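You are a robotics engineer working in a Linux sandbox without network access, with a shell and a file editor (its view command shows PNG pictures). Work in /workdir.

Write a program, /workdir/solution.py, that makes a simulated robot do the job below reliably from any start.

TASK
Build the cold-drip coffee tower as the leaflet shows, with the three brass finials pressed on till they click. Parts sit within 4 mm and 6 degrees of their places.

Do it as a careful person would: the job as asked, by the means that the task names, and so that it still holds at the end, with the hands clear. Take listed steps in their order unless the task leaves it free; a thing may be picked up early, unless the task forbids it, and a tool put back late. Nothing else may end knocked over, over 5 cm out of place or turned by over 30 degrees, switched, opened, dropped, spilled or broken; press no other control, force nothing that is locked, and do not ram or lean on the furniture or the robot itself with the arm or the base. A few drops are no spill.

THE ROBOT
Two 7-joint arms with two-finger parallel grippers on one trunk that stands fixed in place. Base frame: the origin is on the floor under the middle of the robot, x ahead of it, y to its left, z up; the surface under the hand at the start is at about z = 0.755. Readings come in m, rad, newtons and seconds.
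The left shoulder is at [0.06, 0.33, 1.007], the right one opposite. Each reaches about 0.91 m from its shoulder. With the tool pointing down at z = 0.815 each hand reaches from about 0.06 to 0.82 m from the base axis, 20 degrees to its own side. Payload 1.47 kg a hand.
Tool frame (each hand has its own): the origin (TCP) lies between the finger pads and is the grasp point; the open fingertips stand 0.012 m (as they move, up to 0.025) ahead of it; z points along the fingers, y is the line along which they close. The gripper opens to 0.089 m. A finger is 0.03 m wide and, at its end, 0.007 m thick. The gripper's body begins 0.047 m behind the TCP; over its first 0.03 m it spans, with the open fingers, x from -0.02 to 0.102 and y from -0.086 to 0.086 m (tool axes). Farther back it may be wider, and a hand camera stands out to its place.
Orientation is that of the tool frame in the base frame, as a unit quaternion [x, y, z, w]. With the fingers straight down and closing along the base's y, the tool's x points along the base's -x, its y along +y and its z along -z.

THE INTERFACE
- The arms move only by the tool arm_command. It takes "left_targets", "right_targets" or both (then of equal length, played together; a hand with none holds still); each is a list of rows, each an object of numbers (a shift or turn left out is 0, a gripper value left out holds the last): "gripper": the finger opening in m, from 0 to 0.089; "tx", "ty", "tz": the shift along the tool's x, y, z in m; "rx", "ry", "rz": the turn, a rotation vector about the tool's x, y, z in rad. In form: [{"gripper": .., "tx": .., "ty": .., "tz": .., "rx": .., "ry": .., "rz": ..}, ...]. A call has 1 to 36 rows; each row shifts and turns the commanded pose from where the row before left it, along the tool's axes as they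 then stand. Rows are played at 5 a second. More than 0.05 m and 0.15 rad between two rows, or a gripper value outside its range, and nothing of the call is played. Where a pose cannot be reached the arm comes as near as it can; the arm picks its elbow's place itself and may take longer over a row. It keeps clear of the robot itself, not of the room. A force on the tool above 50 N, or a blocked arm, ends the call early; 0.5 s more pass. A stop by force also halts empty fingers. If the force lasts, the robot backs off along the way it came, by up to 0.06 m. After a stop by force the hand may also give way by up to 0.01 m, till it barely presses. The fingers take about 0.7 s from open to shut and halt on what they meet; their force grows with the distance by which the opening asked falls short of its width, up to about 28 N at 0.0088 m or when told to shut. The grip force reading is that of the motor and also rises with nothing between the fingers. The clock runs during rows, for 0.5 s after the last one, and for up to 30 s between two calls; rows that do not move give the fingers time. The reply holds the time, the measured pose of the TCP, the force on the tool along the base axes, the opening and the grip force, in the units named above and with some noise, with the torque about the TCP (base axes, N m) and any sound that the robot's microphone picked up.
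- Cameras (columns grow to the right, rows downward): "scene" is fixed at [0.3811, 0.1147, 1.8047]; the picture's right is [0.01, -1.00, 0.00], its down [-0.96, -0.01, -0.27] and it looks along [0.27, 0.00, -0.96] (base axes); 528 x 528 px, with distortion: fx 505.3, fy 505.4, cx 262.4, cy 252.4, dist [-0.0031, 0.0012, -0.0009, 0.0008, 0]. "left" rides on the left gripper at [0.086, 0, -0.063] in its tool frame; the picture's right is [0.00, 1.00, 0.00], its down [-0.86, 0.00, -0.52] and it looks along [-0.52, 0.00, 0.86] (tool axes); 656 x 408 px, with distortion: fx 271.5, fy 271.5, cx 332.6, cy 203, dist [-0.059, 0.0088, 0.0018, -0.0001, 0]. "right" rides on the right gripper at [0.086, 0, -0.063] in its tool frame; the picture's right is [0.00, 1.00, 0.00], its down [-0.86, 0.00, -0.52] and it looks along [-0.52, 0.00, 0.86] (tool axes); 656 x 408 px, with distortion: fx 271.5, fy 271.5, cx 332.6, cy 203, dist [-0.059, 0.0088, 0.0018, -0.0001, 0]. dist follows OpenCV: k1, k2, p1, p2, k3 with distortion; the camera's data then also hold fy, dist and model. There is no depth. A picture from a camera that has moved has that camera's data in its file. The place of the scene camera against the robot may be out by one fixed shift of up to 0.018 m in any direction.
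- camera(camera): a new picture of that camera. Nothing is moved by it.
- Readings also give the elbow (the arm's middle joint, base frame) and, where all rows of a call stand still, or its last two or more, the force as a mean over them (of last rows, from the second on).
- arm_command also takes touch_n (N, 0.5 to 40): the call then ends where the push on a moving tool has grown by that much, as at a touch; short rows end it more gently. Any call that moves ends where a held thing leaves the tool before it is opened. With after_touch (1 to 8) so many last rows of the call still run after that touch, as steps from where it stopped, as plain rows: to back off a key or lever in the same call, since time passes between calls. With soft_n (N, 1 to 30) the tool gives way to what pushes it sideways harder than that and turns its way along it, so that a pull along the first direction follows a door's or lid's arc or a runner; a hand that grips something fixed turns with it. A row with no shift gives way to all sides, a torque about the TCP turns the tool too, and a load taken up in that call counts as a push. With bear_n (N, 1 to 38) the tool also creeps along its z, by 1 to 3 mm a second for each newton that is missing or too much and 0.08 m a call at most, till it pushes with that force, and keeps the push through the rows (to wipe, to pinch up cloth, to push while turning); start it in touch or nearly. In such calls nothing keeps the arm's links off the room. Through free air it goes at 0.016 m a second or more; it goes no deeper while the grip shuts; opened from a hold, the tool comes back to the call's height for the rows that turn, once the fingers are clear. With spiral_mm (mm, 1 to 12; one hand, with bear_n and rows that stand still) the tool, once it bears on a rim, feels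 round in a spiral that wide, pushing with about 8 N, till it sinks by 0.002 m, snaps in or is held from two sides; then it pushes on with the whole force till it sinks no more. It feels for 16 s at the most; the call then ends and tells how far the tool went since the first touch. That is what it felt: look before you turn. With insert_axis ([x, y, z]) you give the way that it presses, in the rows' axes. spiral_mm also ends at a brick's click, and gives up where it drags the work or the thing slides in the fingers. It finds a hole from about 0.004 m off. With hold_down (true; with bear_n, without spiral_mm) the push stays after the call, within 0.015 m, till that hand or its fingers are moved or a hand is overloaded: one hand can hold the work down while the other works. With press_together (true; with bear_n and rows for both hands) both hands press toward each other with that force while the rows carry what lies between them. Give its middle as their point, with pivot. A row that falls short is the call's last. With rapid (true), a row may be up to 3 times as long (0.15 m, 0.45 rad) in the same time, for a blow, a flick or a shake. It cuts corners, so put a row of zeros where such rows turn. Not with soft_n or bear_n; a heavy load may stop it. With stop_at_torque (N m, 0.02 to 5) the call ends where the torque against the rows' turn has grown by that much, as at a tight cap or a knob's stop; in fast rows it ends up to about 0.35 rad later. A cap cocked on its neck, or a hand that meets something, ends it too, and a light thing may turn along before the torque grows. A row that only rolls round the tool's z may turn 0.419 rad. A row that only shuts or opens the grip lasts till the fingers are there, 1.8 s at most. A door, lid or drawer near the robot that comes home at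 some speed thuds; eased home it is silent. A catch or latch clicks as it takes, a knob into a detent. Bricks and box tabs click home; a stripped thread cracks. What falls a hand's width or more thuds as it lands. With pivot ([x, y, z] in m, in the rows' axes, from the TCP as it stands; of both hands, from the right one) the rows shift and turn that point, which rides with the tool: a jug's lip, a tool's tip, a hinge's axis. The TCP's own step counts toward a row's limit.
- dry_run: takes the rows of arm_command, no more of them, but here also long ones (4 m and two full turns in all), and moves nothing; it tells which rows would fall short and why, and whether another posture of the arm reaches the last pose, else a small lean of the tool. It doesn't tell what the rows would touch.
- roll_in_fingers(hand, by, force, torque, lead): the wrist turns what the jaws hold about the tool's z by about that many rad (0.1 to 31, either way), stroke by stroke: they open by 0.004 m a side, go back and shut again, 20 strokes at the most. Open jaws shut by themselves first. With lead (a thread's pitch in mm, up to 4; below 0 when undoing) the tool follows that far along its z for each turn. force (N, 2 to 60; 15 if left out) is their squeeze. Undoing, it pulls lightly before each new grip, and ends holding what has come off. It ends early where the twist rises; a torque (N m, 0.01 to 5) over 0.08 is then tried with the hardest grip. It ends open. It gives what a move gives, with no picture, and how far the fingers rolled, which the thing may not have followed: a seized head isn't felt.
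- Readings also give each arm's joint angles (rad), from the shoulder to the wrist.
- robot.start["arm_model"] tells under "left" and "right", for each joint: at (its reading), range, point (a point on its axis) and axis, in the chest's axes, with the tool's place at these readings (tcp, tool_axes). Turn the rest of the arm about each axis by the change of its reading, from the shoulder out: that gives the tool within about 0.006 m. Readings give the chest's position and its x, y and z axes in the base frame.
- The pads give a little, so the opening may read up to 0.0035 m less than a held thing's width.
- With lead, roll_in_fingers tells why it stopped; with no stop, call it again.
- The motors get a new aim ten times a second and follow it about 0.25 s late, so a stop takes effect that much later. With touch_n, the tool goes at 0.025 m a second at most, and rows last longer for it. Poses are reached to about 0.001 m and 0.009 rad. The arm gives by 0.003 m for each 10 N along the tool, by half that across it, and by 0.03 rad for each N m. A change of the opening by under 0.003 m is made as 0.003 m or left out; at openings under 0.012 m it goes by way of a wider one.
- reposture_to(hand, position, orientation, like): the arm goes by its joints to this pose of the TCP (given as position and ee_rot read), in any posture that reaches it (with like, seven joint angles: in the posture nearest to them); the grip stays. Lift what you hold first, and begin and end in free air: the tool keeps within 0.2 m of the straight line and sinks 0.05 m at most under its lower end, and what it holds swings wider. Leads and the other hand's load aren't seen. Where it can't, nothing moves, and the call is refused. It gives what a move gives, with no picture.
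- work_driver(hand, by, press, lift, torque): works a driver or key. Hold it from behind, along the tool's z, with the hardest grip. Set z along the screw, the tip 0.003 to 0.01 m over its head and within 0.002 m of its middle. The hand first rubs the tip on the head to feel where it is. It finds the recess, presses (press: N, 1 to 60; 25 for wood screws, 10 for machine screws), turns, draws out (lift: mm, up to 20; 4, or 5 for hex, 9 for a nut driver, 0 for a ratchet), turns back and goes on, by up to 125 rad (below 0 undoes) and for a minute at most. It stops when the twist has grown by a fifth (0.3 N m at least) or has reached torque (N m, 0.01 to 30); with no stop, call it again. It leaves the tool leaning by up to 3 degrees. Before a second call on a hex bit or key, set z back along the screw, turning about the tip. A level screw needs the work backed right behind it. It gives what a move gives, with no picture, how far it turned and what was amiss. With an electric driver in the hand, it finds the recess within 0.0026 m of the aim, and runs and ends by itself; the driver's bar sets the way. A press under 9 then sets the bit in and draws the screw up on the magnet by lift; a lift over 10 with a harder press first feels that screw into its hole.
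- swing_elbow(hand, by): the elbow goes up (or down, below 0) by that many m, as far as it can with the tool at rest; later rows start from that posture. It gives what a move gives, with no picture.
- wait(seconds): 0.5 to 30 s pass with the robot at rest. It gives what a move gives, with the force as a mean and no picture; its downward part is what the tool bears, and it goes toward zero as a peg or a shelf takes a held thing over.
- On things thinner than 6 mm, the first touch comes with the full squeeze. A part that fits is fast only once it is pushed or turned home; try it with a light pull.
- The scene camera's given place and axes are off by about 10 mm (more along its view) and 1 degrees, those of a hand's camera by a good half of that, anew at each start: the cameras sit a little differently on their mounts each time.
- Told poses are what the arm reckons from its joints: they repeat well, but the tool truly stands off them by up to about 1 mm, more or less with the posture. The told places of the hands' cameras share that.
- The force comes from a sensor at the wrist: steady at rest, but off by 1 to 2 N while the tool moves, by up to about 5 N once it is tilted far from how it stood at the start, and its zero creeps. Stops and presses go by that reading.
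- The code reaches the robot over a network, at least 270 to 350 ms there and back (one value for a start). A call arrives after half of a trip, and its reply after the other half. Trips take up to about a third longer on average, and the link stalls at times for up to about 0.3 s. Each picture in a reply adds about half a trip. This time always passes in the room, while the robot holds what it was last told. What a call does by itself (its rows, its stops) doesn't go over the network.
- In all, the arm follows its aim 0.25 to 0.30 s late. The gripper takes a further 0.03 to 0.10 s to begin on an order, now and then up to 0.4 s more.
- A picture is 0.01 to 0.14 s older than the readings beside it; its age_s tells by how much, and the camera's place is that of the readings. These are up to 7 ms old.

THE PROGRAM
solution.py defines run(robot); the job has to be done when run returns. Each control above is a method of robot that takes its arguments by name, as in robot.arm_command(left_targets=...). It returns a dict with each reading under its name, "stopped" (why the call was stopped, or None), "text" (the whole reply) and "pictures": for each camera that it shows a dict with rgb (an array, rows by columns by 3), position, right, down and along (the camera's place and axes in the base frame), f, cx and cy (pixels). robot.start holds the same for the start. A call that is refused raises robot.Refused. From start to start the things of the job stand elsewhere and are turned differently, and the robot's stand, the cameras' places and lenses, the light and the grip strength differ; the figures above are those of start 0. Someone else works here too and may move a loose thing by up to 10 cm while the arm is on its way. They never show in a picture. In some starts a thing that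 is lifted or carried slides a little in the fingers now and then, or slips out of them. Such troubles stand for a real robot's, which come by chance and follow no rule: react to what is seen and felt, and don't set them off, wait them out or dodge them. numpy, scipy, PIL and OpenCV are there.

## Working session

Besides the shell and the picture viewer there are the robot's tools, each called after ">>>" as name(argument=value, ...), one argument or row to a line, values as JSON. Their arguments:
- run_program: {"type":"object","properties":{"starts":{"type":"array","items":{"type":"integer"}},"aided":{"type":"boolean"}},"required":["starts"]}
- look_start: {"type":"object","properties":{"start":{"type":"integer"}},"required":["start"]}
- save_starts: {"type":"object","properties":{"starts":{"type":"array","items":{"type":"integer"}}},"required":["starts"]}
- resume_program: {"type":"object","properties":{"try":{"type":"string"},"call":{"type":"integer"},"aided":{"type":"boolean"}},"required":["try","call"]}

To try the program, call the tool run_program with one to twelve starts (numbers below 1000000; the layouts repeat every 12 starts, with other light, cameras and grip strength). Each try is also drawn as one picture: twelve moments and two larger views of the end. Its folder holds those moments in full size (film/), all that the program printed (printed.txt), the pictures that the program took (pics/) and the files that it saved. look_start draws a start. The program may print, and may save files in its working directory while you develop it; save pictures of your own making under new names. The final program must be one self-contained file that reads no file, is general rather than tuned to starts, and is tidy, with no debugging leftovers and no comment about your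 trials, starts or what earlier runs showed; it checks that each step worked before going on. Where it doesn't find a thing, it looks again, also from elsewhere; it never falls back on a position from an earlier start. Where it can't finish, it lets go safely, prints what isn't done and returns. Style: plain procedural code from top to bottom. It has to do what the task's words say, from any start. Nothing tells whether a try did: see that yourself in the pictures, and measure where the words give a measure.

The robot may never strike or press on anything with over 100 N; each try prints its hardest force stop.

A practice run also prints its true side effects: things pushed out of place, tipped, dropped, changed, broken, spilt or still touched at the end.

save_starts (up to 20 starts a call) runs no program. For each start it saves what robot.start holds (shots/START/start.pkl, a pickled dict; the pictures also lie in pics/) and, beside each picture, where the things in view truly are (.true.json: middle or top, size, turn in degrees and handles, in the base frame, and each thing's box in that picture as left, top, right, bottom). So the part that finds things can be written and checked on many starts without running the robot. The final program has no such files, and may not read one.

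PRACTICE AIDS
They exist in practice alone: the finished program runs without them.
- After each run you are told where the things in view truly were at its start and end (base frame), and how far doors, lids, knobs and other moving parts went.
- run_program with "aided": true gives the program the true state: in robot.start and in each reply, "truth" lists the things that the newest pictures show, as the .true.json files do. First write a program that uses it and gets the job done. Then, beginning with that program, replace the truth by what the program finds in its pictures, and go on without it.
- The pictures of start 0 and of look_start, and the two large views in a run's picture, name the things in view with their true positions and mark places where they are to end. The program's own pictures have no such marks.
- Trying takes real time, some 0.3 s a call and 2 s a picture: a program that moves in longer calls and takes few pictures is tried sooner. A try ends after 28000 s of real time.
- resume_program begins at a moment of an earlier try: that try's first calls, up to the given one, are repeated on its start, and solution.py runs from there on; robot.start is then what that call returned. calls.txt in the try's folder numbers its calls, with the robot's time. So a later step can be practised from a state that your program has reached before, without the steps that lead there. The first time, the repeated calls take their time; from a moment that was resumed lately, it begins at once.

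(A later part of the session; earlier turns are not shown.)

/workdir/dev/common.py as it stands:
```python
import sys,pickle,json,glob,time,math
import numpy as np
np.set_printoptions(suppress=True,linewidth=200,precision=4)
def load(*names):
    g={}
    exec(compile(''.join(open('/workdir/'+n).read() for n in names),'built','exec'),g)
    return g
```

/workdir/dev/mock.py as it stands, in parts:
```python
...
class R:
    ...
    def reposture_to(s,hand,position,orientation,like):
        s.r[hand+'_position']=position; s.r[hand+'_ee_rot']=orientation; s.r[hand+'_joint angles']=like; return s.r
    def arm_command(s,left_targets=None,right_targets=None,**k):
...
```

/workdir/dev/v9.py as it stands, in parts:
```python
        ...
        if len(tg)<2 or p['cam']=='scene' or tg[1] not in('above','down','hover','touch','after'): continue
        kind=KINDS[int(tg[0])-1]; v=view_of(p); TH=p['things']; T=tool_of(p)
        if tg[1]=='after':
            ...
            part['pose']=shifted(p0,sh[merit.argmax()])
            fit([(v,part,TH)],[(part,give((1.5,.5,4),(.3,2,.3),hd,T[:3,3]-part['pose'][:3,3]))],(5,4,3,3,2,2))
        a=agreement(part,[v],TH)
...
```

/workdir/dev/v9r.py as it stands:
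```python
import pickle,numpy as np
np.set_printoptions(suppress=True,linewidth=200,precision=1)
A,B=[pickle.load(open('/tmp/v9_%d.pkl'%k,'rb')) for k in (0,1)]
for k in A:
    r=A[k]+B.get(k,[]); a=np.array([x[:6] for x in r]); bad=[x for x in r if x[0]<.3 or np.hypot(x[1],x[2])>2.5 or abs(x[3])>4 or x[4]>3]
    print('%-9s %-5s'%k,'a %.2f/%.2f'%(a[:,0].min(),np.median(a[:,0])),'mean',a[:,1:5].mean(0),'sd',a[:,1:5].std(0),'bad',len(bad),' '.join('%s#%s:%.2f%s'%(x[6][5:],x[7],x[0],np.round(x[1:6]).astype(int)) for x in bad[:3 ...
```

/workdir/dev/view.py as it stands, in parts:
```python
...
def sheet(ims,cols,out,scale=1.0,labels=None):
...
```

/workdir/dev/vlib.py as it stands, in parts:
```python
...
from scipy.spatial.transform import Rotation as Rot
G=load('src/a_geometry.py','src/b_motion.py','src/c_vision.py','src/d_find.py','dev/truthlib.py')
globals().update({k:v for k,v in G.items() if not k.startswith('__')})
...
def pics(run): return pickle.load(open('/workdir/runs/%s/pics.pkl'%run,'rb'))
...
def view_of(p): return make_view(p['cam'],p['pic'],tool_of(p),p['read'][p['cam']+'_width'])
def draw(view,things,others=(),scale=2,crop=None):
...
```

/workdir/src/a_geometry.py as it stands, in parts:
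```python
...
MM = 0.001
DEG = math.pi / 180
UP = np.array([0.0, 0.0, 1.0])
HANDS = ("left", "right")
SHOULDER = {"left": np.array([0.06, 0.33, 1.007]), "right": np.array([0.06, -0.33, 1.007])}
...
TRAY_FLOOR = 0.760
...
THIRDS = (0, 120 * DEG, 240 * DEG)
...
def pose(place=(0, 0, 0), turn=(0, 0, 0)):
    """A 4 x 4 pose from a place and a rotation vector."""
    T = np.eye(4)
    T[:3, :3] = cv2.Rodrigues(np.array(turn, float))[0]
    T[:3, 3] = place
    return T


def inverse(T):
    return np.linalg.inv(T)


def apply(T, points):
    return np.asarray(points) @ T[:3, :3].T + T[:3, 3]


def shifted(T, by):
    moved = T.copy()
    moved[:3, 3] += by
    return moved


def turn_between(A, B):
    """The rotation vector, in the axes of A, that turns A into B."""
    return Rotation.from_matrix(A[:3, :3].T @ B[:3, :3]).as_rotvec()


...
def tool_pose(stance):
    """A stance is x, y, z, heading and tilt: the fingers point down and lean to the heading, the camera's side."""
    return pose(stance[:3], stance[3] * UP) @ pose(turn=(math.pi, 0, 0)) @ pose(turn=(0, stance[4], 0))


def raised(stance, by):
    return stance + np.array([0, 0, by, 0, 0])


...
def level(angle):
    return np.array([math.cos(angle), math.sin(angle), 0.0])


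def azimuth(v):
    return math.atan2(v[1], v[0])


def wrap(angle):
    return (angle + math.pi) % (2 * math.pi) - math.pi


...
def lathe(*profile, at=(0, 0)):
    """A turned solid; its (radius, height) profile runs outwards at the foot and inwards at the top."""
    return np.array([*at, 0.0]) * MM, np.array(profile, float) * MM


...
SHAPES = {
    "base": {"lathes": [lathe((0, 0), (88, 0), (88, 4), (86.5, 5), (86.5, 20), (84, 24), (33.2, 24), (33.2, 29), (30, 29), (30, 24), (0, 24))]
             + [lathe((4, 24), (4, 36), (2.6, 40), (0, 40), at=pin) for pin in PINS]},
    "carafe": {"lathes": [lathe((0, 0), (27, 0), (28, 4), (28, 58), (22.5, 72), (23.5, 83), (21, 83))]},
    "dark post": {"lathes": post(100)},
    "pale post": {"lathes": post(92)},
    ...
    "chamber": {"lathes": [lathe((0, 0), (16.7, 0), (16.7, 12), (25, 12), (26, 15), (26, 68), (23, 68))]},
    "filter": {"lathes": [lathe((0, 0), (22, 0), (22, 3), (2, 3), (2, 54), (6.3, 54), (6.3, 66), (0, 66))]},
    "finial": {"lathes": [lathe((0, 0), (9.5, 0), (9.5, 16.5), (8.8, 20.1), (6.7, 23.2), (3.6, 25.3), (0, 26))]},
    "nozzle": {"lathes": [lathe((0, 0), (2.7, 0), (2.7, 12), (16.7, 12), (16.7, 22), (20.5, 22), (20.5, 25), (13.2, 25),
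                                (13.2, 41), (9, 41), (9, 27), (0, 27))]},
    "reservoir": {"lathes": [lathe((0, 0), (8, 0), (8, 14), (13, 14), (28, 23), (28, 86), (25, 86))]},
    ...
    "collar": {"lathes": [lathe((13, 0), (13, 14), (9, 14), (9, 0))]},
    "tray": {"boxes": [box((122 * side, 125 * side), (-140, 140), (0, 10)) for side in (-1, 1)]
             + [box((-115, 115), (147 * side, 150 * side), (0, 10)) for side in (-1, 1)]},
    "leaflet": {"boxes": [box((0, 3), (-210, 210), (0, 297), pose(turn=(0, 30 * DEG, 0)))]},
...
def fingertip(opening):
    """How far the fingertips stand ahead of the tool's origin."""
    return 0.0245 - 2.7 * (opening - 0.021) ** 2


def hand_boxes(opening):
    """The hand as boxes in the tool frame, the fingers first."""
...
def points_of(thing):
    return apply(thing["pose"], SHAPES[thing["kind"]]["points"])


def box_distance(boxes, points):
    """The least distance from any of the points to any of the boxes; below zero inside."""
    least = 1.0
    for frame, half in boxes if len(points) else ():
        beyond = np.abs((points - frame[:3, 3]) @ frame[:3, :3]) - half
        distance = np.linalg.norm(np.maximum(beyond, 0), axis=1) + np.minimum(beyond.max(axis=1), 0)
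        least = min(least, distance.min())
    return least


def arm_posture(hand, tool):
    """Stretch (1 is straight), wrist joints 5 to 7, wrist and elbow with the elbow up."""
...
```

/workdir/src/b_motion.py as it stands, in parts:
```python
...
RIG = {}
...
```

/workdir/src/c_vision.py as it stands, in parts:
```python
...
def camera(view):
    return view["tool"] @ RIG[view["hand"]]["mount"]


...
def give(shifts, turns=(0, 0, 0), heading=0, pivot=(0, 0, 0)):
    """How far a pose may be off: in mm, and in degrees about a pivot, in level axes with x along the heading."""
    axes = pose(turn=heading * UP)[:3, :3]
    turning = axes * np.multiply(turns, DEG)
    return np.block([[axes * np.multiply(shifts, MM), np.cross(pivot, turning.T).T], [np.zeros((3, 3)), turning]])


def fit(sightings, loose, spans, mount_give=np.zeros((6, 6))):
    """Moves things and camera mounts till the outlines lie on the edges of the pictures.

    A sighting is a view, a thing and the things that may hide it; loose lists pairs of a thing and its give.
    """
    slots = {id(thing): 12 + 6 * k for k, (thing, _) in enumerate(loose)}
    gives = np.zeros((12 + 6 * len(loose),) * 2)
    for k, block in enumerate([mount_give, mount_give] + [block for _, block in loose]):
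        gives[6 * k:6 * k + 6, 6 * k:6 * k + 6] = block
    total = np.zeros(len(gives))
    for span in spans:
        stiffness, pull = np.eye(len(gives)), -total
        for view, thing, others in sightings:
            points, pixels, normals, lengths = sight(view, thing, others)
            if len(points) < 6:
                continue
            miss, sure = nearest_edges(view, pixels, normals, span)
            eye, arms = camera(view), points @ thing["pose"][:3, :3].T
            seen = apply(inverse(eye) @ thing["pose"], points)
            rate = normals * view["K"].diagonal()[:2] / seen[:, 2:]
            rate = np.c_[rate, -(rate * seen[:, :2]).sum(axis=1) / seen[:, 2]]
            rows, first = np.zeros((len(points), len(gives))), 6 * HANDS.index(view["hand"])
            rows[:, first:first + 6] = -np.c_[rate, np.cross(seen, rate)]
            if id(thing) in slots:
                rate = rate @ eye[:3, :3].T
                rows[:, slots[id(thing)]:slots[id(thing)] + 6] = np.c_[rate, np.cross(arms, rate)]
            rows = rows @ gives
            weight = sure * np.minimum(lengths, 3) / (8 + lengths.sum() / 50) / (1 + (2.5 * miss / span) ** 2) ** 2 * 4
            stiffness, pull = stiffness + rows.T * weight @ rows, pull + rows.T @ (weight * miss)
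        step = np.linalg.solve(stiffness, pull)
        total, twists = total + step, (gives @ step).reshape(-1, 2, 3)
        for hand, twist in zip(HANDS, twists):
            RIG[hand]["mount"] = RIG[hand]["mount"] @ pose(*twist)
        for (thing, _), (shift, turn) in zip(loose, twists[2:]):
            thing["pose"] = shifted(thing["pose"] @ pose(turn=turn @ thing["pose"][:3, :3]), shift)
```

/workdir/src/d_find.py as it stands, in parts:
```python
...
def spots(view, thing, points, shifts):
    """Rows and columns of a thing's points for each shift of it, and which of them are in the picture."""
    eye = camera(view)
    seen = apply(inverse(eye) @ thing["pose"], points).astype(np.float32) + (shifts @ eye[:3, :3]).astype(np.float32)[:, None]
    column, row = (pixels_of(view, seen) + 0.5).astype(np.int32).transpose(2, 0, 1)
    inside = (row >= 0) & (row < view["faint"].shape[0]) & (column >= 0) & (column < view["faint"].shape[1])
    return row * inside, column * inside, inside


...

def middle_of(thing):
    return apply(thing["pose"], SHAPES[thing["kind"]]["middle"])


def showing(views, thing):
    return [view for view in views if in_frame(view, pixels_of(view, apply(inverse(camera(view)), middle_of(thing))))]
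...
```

View /workdir/v/a.png

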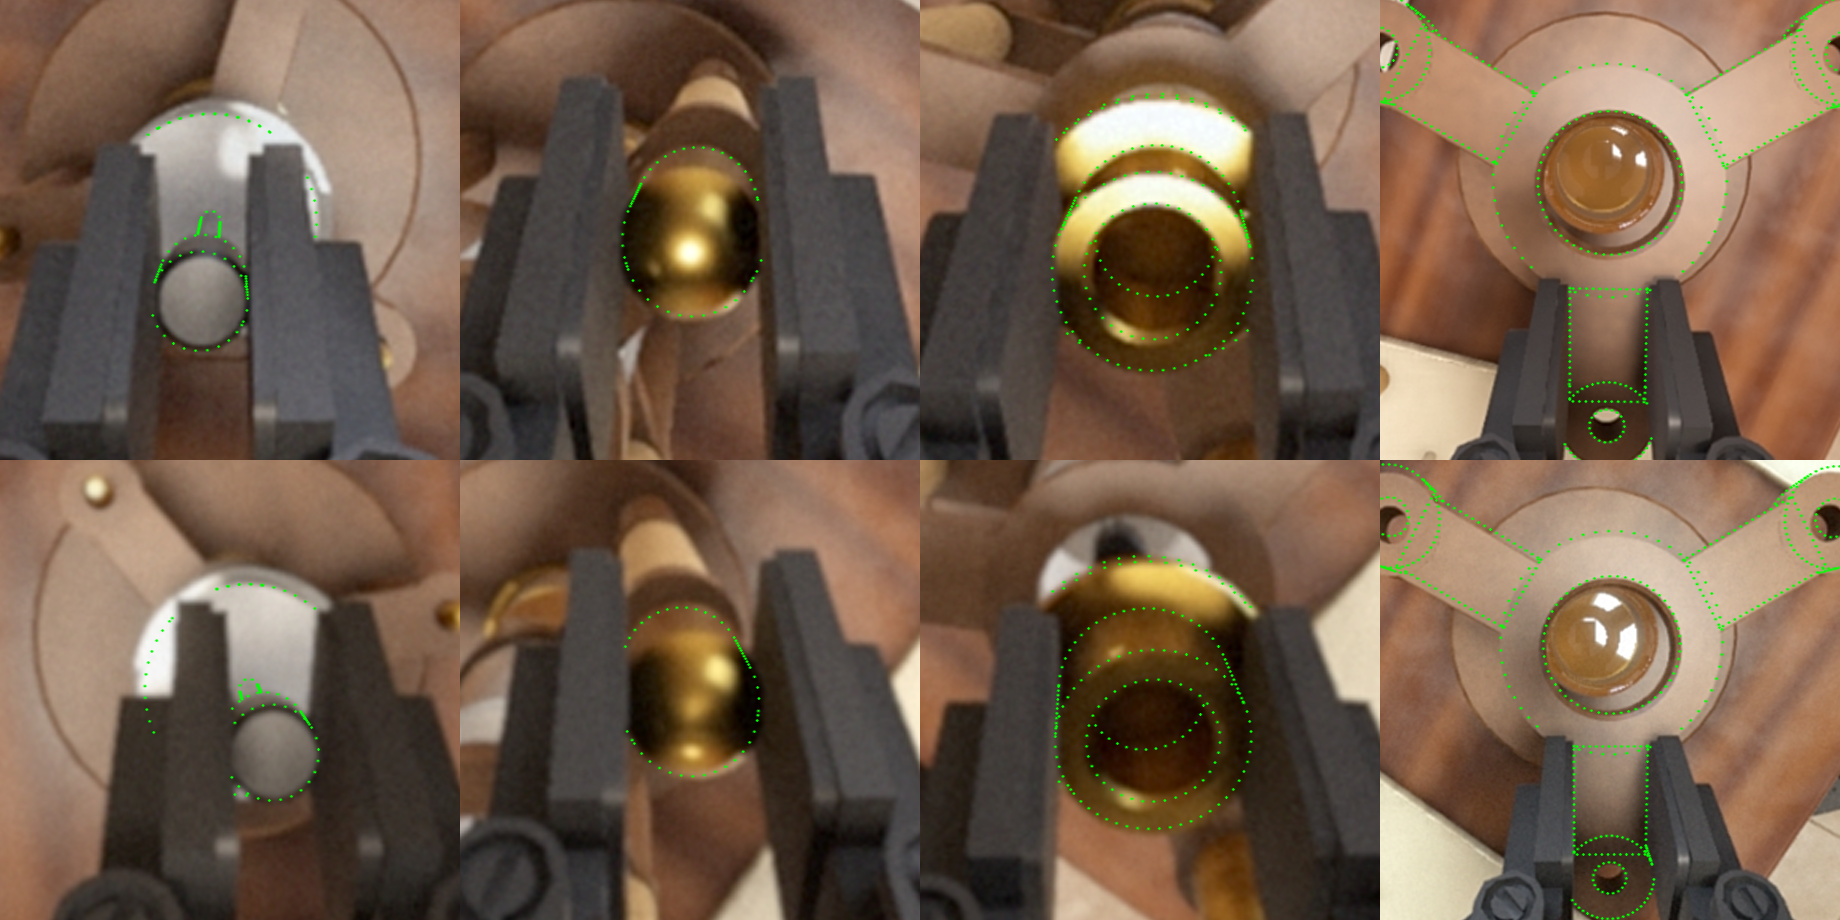

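```bash
cd /workdir; python - <<'E'
s=open('src/a_geometry.py').read()
s=s.replace('(2, 54), (6.3, 54), (6.3, 66), (0, 66))','(2, 53), (6.1, 53), (6.1, 62), (5.2, 64.3), (3, 65.7), (0, 66))')
s=s.replace('lathe((0, 0), (9.5, 0), (9.5, 16.5), (8.8, 20.1), (6.7, 23.2), (3.6, 25.3), (0, 26))','lathe((0, 0), (9.7, 0), (9.7, 16.5), (9, 20.1), (6.9, 23.3), (3.7, 25.4), (0, 26))')
s=s.replace('''(16.7, 12), (16.7, 22), (20.5, 22), (20.5, 25), (13.2, 25),
                                (13.2, 41), (9, 41), (9, 27), (0, 27))''','''(16.7, 12), (16.7, 22), (20.8, 22), (20.8, 25), (13.4, 25),
                                (13.4, 41), (9.1, 41), (9.1, 27), (0, 27))''')
s=s.replace('(-140, 140), (0, 10))','(-140, 140), (0, 12))').replace('150 * side), (0, 10))','150 * side), (0, 12))')
open('src/a_geometry.py','w').write(s)
E
cd dev; sed -i "s/kind=KINDS\[int(tg\[0\])-1\]; v=view_of(p)/kind=KINDS[int(tg[0])-1]\n        if len(sys.argv)>2 and kind not in sys.argv[2:]: continue\n        v=view_of(p)/" v9.py; sed -i 's/give((1.5,.5,4),(.3,2,.3)/give((.5,.2,2),(.15,.8,.15)/' v9.py
(OMP_NUM_THREADS=1 python v9.py 0 >/dev/null & OMP_NUM_THREADS=1 python v9.py 1 > /dev/null; wait); python v9r.py | grep -E "hover|touch" | cut -c1-170
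cat > v12.py <<'E'
from vlib import *
ims=[]
for run in ('007_start6','007_start8','007_start10','006_start1'):
    T0,M=pickle.load(open('/tmp/sv_%s.pkl'%run,'rb'))
    for h in HANDS: RIG[h]={'mount':M[h]}
    P=pics(run)
    for tag in ('7 above','7 down'):
        p=[p for p in P if p['tag']==tag][-1]; v=view_of(p); TH=p['things']
        part=[t for t in TH if t['kind']=='filter'][0]
        fit([(v,part,TH)],[(part,give((3,3,.3)))],(3,3,2,2))
        ims.append(draw(v,[part],TH,3,400))
sheet(ims,4,'/workdir/v/a.png',1)
E
python v12.py
```

```text
carafe    hover a 0.50/0.70 mean [-0.  -0.  -0.3  0.4] sd [0.4 0.6 0.9 0.2] bad 0 
carafe    touch a 0.51/0.72 mean [ 0.2  0.1 -0.3  0.5] sd [0.5 0.6 0.9 0.3] bad 0 
dark post hover a 0.41/0.60 mean [-0.6 -0.2 -0.   0. ] sd [0.8 0.6 1.1 0.5] bad 1 8#3:0.62[-2 -1 -2  0  2]
dark post touch a 0.46/0.59 mean [-0.6 -0.2 -0.  -0.1] sd [1.  0.6 1.1 0.5] bad 2 8#3:0.64[-3 -1 -2  0  1] 9#2:0.49[-3 -1 -2  0  1]
bracket   hover a 0.51/0.59 mean [-0.4 -0.2 -1.3  0.2] sd [0.4 0.6 0.6 0.2] bad 0 
bracket   touch a 0.49/0.57 mean [-0.3 -0.4 -1.4  0.2] sd [0.4 0.7 0.5 0.1] bad 0 
chamber   hover a 0.30/0.66 mean [-0.2 -0.1  0.1 -0. ] sd [0.6 0.6 0.8 0.5] bad 0 
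chamber   touch a 0.31/0.69 mean [-0.3 -0.1  0.1  0.1] sd [0.4 0.7 0.6 0.5] bad 0 
filter    hover a 0.30/0.56 mean [-0.2 -0.1  2.  -0.1] sd [0.6 0.5 1.3 0.6] bad 0 
filter    touch a 0.37/0.52 mean [-0.5 -0.1  2.1  0.2] sd [0.4 0.6 1.5 0.4] bad 0 
pale post hover a 0.20/0.57 mean [-0.3 -0.   0.2 -0. ] sd [0.7 0.6 1.2 0.5] bad 2 1#8:0.20[ 0  0 -1  0  1] 15#8:0.30[ 0  0  0 -1  1]
pale post touch a 0.26/0.58 mean [-0.4 -0.1 -0.1  0. ] sd [0.7 0.6 1.2 0.5] bad 3 1#8:0.26[-2  0 -2 -1  2] 1#10:0.42[-1  1 -5  0  1] 5#9:0.33[-3  0 -3  0  1]
finial    hover a 0.43/0.56 mean [-0.2  0.   1.1  0.2] sd [0.6 0.5 1.  0.4] bad 0 
finial    touch a 0.41/0.54 mean [-0.2  0.   1.2  0.2] sd [0.6 0.4 1.1 0.4] bad 0 
nozzle    hover a 0.49/0.59 mean [-0.1  0.   1.  -0.8] sd [0.4 0.5 1.  0.8] bad 0 
nozzle    touch a 0.47/0.55 mean [-0.2  0.   0.7 -0.3] sd [0.4 0.7 0.7 0.6] bad 0 
reservoir hover a 0.45/0.60 mean [-0.3 -0.1  0.1  0. ] sd [0.4 0.8 1.3 0.3] bad 0 
reservoir touch a 0.41/0.57 mean [-0.4  0.  -0.2  0. ] sd [0.5 0.9 1.6 0.3] bad 1 1#16:0.41[-1 -1 -4  0  2]
lid       hover a 0.26/0.47 mean [-0.4 -0.1 -0.5  0.3] sd [0.4 0.9 1.3 0.4] bad 2 0#17:0.28[ 0  2 -3  0  2] 1#17:0.26[-1 -1 -3 -1  1]
lid       touch a 0.27/0.46 mean [-0.7 -0.1 -1.3  0.4] sd [0.3 0.9 1.3 0.2] bad 2 0#17:0.30[-1  2 -4  0  2] 1#17:0.27[ 0 -1 -3  0  2]
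```

View /workdir/v/a.png

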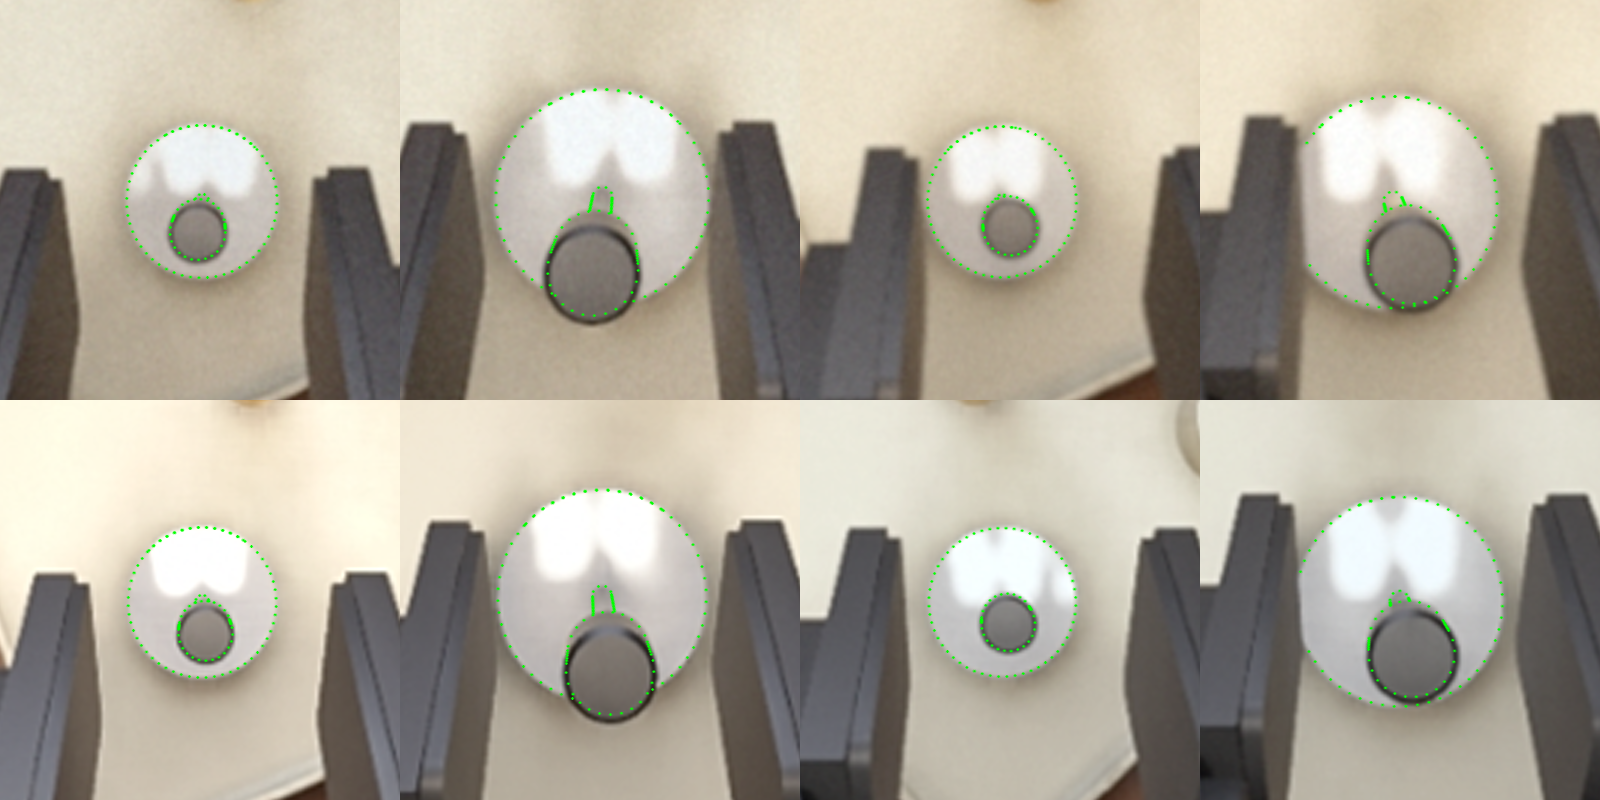

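```bash
cd /workdir; cp -r src /tmp/src_before_task; python - <<'E'
s=open('src/a_geometry.py').read()
s=s.replace('(2, 53), (6.1, 53), (6.1, 62), (5.2, 64.3), (3, 65.7), (0, 66))','(2, 53), (6.2, 53), (6.2, 65), (5.3, 66), (0, 66))')
s=s.replace('''def wrap(angle):
    return (angle + math.pi) % (2 * math.pi) - math.pi
''','''def nearest_turn(angle, near, period=2 * math.pi):
    """The angle, changed by whole periods so that it comes nearest to another."""
    return angle + period * round((near - angle) / period)


def tilt_of(T):
    return math.acos(min(1, max(-1, T[2, 2])))


def level_distance(a, b):
    return math.hypot(a[0] - b[0], a[1] - b[1])
''')
s=s.replace('''def box_distance(boxes''','''def middle_of(thing):
    return apply(thing["pose"], SHAPES[thing["kind"]]["middle"])


def box_distance(boxes''')
open('src/a_geometry.py','w').write(s)

s=open('src/c_vision.py').read()
s=s.replace('''loose lists pairs of a thing and its give.''','''loose lists pairs of a rigid group of things and its give.''')
s=s.replace('''slots = {id(thing): 12 + 6 * k for k, (thing, _) in enumerate(loose)}''','''slots = {id(thing): (12 + 6 * k, group[0]) for k, (group, _) in enumerate(loose) for thing in group}''')
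s=s.replace('''            eye, arms = camera(view), points @ thing["pose"][:3, :3].T
''','''            eye = camera(view)
''')
s=s.replace('''                rate = rate @ eye[:3, :3].T
                rows[:, slots[id(thing)]:slots[id(thing)] + 6] = np.c_[rate, np.cross(arms, rate)]
''','''                (first, leader), rate = slots[id(thing)], rate @ eye[:3, :3].T
                rows[:, first:first + 6] = np.c_[rate, np.cross(apply(thing["pose"], points) - leader["pose"][:3, 3], rate)]
''')
s=s.replace('''        for (thing, _), (shift, turn) in zip(loose, twists[2:]):
            thing["pose"] = shifted(thing["pose"] @ pose(turn=turn @ thing["pose"][:3, :3]), shift)
''','''        for (group, _), (shift, turn) in zip(loose, twists[2:]):
            about = group[0]["pose"][:3, 3]
            for thing in group:
                thing["pose"] = pose(about + shift, turn) @ shifted(thing["pose"], -about)
''')
open('src/c_vision.py','w').write(s)
E
cat > src/b_motion.py <<'E'


# ---------------------------------------------------------------- moving

RIG = {}
THINGS = []
PARK = {"left": np.array([0.45, 0.45, 1.05, 0, 25 * DEG]), "right": np.array([0.45, -0.45, 1.05, 0, 25 * DEG])}
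PARK_JOINTS = [-0.33, -0.55, 0, 2.45, 0.17, 0.83, -0.45]
OPEN = 0.089
STILL = {"tz": 0.0}
DEAD_BAND = np.diag([0.0005] * 3 + [0.004] * 3) ** 2


def reading(hand, name):
    return np.array(RIG["now"][hand + "_" + name])


def tool(hand):
    return pose(reading(hand, "position"), Rotation.from_quat(reading(hand, "ee_rot")).as_rotvec())


def stance_of(T, near=0.0):
    return np.array([*T[:3, 3], nearest_turn(azimuth(T[:3, 1]) + math.pi / 2, near), math.atan2(T[2, 0], -T[2, 2])])


def aimed(hand):
    """The stance that the hand has been told to keep."""
    return stance_of(RIG[hand]["aim"], RIG[hand]["heading"])


def along(stances, step, swing):
    """The stances on the way through the given ones, at most a step and a swing apart."""
    way = []
    for a, b in zip(stances, stances[1:]):
        count = math.ceil(max(np.linalg.norm((b - a)[:3]) / step, np.linalg.norm((b - a)[3:]) / swing, 1e-6))
        way += list(np.linspace(a, b, count + 1)[1:])
    return way


def play(hand, rows, **options):
    """Plays rows and listens for clicks; tells whether the rows ran to their end."""
    for first in range(0, len(rows), 36):
        RIG["now"] = RIG["robot"].arm_command(**{hand + "_targets": rows[first:first + 36]}, **options)
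        RIG["clicked"] |= any(sound in str(RIG["now"].get("heard")) for sound in ("snap", "click"))
        if RIG["now"]["stopped"]:
            return False
    return True


def track_aim(hand, aim, finished):
    """Rows add to the commanded pose, which readings show only within a dead band: a Kalman filter follows it."""
    reached, moved = tool(hand), aim[:3, 3] - RIG[hand]["aim"][:3, 3]
    off = np.r_[reached[:3, 3] - aim[:3, 3], aim[:3, :3] @ turn_between(aim, reached)]
    lever = np.eye(6)
    lever[:3, 3:] = np.cross(np.eye(3), -moved)
    drift = 0.0002 + 0.001 * np.linalg.norm(moved) + (0 if finished else 0.0005)
    doubt = lever @ RIG[hand]["doubt"] @ lever.T + np.diag([drift] * 3 + [0.0005] * 3) ** 2
    if np.linalg.norm(off[:3]) > 0.006 or np.linalg.norm(off[3:]) > 0.04:
        doubt = doubt + 400 * DEAD_BAND
    gain = doubt @ np.linalg.inv(doubt + DEAD_BAND)
    change = gain @ off
    RIG[hand]["aim"] = shifted(aim @ pose(turn=aim[:3, :3].T @ change[3:]), change[:3])
    RIG[hand]["doubt"] = doubt - gain @ doubt


def glide(hand, stances, step=0.035, settle=2, opening=None, pressing=False, **options):
    """Moves through the stances in straight lines; tells whether nothing stopped it."""
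    aim, rows, corners = RIG[hand]["aim"], [], [aimed(hand), *stances]
    for stance in along(corners, step, 0.13):
        goal = tool_pose(stance)
        change = [*(inverse(aim) @ goal)[:3, 3], *turn_between(aim, goal)]
        rows.append(dict(zip(("tx", "ty", "tz", "rx", "ry", "rz"), map(float, change))))
        aim = goal
    if opening is not None:
        rows[0]["gripper"] = float(min(opening, OPEN))
    finished, end = play(hand, rows + [STILL] * settle, **options), corners[-1]
    if not finished:
        reached = tool(hand)
        end = min([corners[0], *along(corners, 0.0003, 0.003)],
                  key=lambda stance: np.linalg.norm((stance - stance_of(reached, stance[3])) * (1, 1, 1, 0.1, 0.1)))
    RIG[hand]["heading"] = end[3]
    if pressing and finished:
        RIG[hand]["aim"] = aim
    else:
        track_aim(hand, tool_pose(end), finished)
    return finished


def set_fingers(hand, opening):
    play(hand, [{"gripper": float(np.clip(opening, 0, OPEN))}, STILL])


def reposture(hand):
    """Takes the parked stance with the elbow up and the wrist straight."""
    place = tool_pose(PARK[hand])
    RIG["now"] = RIG["robot"].reposture_to(hand=hand, position=place[:3, 3].tolist(), like=PARK_JOINTS,
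                                           orientation=Rotation.from_matrix(place[:3, :3]).as_quat().tolist())
    RIG[hand].update(aim=tool(hand), doubt=DEAD_BAND, heading=0.0)


def raise_elbow(hand):
    """Brings the elbow back up, where the planner expects it."""
    sag = arm_posture(hand, tool(hand))[5][2] - reading(hand, "elbow")[2]
    if sag > 0.03:
        RIG["now"] = RIG["robot"].swing_elbow(hand=hand, by=float(sag))
        track_aim(hand, RIG[hand]["aim"], False)


# ---------------------------------------------------------------- planning ways

def obstacles(*without):
    return np.vstack([-UP] + [points_of(thing) for thing in THINGS if not any(thing is other for other in without)])


def outward(hand, place):
    return azimuth(place[:3] - SHOULDER[hand])


def strain(hand, stance):
    """How awkward a stance is for the arm: 0 is easy, above 1 it is out of the question."""
    stretch, roll, bend, spin = arm_posture(hand, tool_pose(stance))[:4]
    return max(0, (stretch - 0.88) / 0.095, (roll - 0.9) / 0.7, (0.65 - bend) / 0.4, (abs(spin) - 1.7) / 1.2)


def room(hand, stance, boxes, points):
    """The least distance of hand and forearm from the points, and of all but the fingertips from the trays."""
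    T = tool_pose(stance)
    near = apply(inverse(T), points)
    near = near[(np.abs(near[:, :2] - (0.03, 0)) < 0.13).all(axis=1) & (near[:, 2] < 0.07)]
    wrist, elbow = arm_posture(hand, T)[4:]
    share = np.clip((points - wrist) @ (elbow - wrist) / 0.123, 0, 1)
    forearm = np.linalg.norm(points - wrist - share[:, None] * (elbow - wrist), axis=1).min(initial=1) - 0.085
    lowest = min(T[2] @ frame[:, 3] - np.abs(T[2, :3]) @ half for frame, half in boxes[2:]) if T[2, 3] < 0.9 else T[2, 3]
    return min(box_distance(boxes, near), forearm, lowest - TRAY_FLOOR, 0.04)


def route(hand, goal, opening, load=None):
    """Stances that lead to the goal on a low, clear way; the load is the thing in the hand."""
    start, boxes, points = aimed(hand), hand_boxes(opening), obstacles(load)
    tree = cKDTree(points)
    carried = apply(load["grip"], SHAPES[load["kind"]]["points"]) if load else fingertip(opening) * UP[None]

    def margin(stance):
        held = apply(tool_pose(stance), carried)
        gap = min(tree.query(held, distance_upper_bound=0.04)[0].min(), held[:, 2].min() - TRAY_FLOOR)
        return min(gap, room(hand, stance, boxes, points))

    ends = [(stance, margin(stance), strain(hand, stance)) for stance in (start, goal)]
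    ways = [[goal]]
    for height in np.arange(min(start[2], goal[2]), max(start[2], goal[2], 1.0) + 0.2, 0.025):
        first, last = (raised(stance, max(0, height - stance[2])) for stance in (start, goal))
        ways.append([first, last, goal])
        for back, upright in ((0.0, 0.4), (0.1, 1), (0.1, 0.4), (0.18, 0.4)):
            middle = (first + last) / 2 * (1, 1, 1, 1, upright) - (back, 0, 0, 0, 0)
            ways.append([first, middle, last, goal])
        if max(start[4], goal[4]) > 40 * DEG:
            ways.append([first, np.r_[first[:4], min(first[4], 20 * DEG)], np.r_[last[:4], min(last[4], 20 * DEG)], last, goal])
    best = (math.inf, None)
    for length, way in sorted(((len(along([start, *way], 0.01, 0.04)), way) for way in ways), key=lambda pair: pair[0]):
        cost = length * 0.01
        for stance in along([start, *way], 0.02, 0.12):
            if cost >= best[0]:
                break
            wanted = min(0.025, *(gap + 0.15 * level_distance(stance, end) for end, gap, _ in ends))
            excess = strain(hand, stance) - max(0.9, *(awkward for _, _, awkward in ends))
            cost = max(cost, length * 0.01 + 150 * max(0, wanted - 0.002 - margin(stance)) + 5 * max(0, excess))
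        if cost < best[0]:
            best = (cost, way)
    return best[1]


def travel(hand, goal, opening=None, load=None):
    """Goes to a stance round all that is known; tells whether the hand got there."""
    arrived = glide(hand, route(hand, goal, max(reading(hand, "width"), opening or 0), load), opening=opening, settle=3)
    if arrived:
        raise_elbow(hand)
    return arrived and np.linalg.norm(tool(hand)[:3, 3] - goal[:3]) < 0.01


def park(hand):
    if np.linalg.norm(aimed(hand) - PARK[hand]) > 0.05:
        travel(hand, PARK[hand])
    if np.abs(reading(hand, "joint angles") - PARK_JOINTS).max() > 0.45:
        reposture(hand)


def best_stance(hand, stances, opening, lift, points):
    """The cost and the best of some stances at about one place, which the hand comes down to from lift above."""
    boxes, choices, best = hand_boxes(opening), [], (math.inf, None)
    for stance in stances:
        awkward = max(strain(hand, stance), strain(hand, raised(stance, lift)))
        choices.append((awkward ** 2 + 20 * max(0, awkward - 1) + 0.1 * (stance[3] - outward(hand, stance)) ** 2, stance))
    for cost, stance in sorted(choices, key=lambda pair: pair[0]):
        if cost < best[0]:
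            tips = apply(tool_pose(stance), finger_corners(opening))[:, 2].min()
            apart = np.linalg.norm(points[:, :2] - stance[:2], axis=1)
            near = points[(apart < 0.5) & ((points[:, 2] > tips - 0.001) | (apart > 0.045 + opening / 2))]
            gap = min(room(hand, raised(stance, up), boxes, near) for up in (0, 0.02, 0.045, max(lift, 0.07)))
            cost += (max(0, 0.018 - gap) / 0.012) ** 2 + 3000 * max(0, 0.002 - gap)
            best = min(best, (cost, stance), key=lambda pair: pair[0])
    return best


# ---------------------------------------------------------------- planning grasps

# Width where the fingers take a part, lowest height for a fingertip, and the middle of the contact; in mm.
GRIPS = {"carafe": (56, 26, 43), "dark post": (22, 68, 86), "pale post": (22, 60, 78), "bracket": (20, 1.5, 10),
         "chamber": (52, 30, 48), "filter": (12.6, 50, 60), "finial": (19, 3, 11), "nozzle": (26.4, 27, 35),
         "reservoir": (56, 38, 56), "lid": (16, 14, 21)}
ABOVE = 0.07


def finger_corners(opening):
    return np.array([(x, 0, fingertip(opening) - back) for x in (-0.0155, 0.0155) for back in (0, 0.03)])


def fallen(part):
    return tilt_of(part["pose"]) > 20 * DEG


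def aligned(part, heading):
    """The nearest heading from which the fingers close squarely on a part."""
    if part["kind"] == "bracket":
        return nearest_turn(azimuth(part["pose"][:3, 0]) + math.pi, heading, THIRDS[1])
    return nearest_turn(azimuth(part["pose"][:3, 2]), heading, math.pi) if fallen(part) else heading


def headings(hand, part):
    out, span = outward(hand, part["pose"][:3, 3]), 120 if aligned(part, 0.0) == 0 else 150
    found = {round(aligned(part, out + turn * DEG), 6) for turn in range(-span, span + 1, 10)}
    return sorted(heading for heading in found if abs(heading - out) < 185 * DEG)


def grasp(part, heading, tilt):
    """The stance that takes a part, with the fingertips clear of its support; a bracket is taken by an arm."""
    at, (width, floor, middle) = part["pose"], np.array(GRIPS[part["kind"]]) * MM
    contact = apply(at, middle * UP) - level(heading) * (0.0426 if part["kind"] == "bracket" else 0)
    rise = min(contact[2] - points_of(part)[:, 2].min() - 0.0015, 0.014) if fallen(part) else middle - floor
    slope, side = math.tan(max(abs(tilt), 1e-6)), 1 if tilt >= 0 else -1
    ahead = (min(rise / slope, 0.031 / math.cos(tilt) - rise * slope) - rise * slope) / 2
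    corner = contact - rise * UP - side * ahead * level(heading)
    stance = np.array([*apply(tool_pose([*corner, heading, tilt]), (side * 0.0155, 0, -fingertip(width))), heading, tilt])
    if fallen(part):
        lowest = apply(inverse(at) @ tool_pose(stance), finger_corners(width))[:, 2].min()
        stance[:2] += max(0, floor - lowest) * at[:2, 2] / max(at[:2, 2] @ at[:2, 2], 0.5)
    return stance


def purchase(part, stance):
    """How deep the middle of the contact lies between the finger pads."""
    width, _, middle = np.array(GRIPS[part["kind"]]) * MM
    x, _, z = apply(inverse(tool_pose(stance)) @ part["pose"], middle * UP)
    return min(0.0155 - abs(x), fingertip(width) - z)


def holding_over(part, seat, heading):
    """The stance near a heading that has a held part, with its grip, at a seat; a leaning seat leaves the way of leaning free."""
    grip = part["grip"]
    tilt = math.atan2(grip[0, 2], -grip[2, 2])
    tilt -= math.copysign(tilt_of(seat), tilt)
    if part["kind"] == "bracket":
        own = azimuth((tool_pose([0, 0, 0, 0, tilt]) @ grip)[:3, 0])
        heading = nearest_turn(azimuth(seat[:3, 0]) - own, heading, THIRDS[1])
    return np.array([*(seat[:3, 3] - apply(tool_pose([0, 0, 0, heading, tilt]), grip[:3, 3])), heading, tilt])


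def plan_transfer(part, seat, lift, limit=math.inf):
    """The cost, if under a limit, and the hand, its opening and its stances at the part and at the seat."""
    width, points, best = GRIPS[part["kind"]][0] * MM, obstacles(part), (limit, None)
    own = "left" if part["pose"][1, 3] > seat[1, 3] else "right"
    tilts = range(-24 if fallen(part) else 24 if part["kind"] == "bracket" else 0, 61, 6)
    for hand in sorted(HANDS, key=lambda hand: hand != own):
        for tilt in sorted(np.array(tilts) * DEG, key=lambda tilt: abs(tilt - 15 * DEG)):
            picks = [grasp(part, heading, tilt) for heading in headings(hand, part)]
            for group in [[pick] for pick in picks] if fallen(part) else [picks]:
                held = {"kind": part["kind"], "grip": inverse(tool_pose(group[0])) @ part["pose"]}
                places = [holding_over(held, seat, heading) for heading in headings(hand, {"kind": part["kind"], "pose": level_pose(seat)})]
                cost = 0.8 * (places[0][4] - 15 * DEG) ** 2 + (hand != own) * (0.2 + 3 * abs(part["pose"][1, 3] - seat[1, 3]))
                cost += 1000 * max(0, 0.004 - purchase(part, group[0])) if fallen(part) else 0
                if cost >= best[0] or not -30 * DEG < places[0][4] < 92 * DEG:
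                    continue
                placing, place = best_stance(hand, places, width + 0.008, lift, points)
                for spare, extra in ((0.02, 0), (0.009, 1.5)):
                    if cost + placing + extra < best[0]:
                        picking, pick = best_stance(hand, group, width + spare - 0.002, ABOVE, points)
                        plan = {"hand": hand, "opening": width + spare, "pick": pick, "place": place}
                        best = min(best, (cost + placing + extra + picking, plan), key=lambda pair: pair[0])
    return best
E
python - <<'E'
s=open('/workdir/src/b_motion.py').read()
s=s.replace('''def headings(hand, part):
    out, span = outward(hand, part["pose"][:3, 3]), 120 if aligned(part, 0.0) == 0 else 150
    found = {round(aligned(part, out + turn * DEG), 6) for turn in range(-span, span + 1, 10)}
    return sorted(heading for heading in found if abs(heading - out) < 185 * DEG)
''','''def headings(hand, place):
    return outward(hand, place) + np.arange(-120, 121, 10) * DEG


def distinct(stances):
    return list({round(stance[3], 4): stance for stance in stances}.values())
''')
s=s.replace('''picks = [grasp(part, heading, tilt) for heading in headings(hand, part)]''','''picks = distinct(grasp(part, aligned(part, heading), tilt) for heading in headings(hand, part["pose"][:3, 3]))
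            picks = [pick for pick in picks if abs(pick[3] - outward(hand, pick)) <= math.pi]''')
s=s.replace('''places = [holding_over(held, seat, heading) for heading in headings(hand, {"kind": part["kind"], "pose": level_pose(seat)})]''','''places = distinct(holding_over(held, seat, heading) for heading in headings(hand, seat[:3, 3]))''')
open('/workdir/src/b_motion.py','w').write(s)
E
```

```text
(no output)
```

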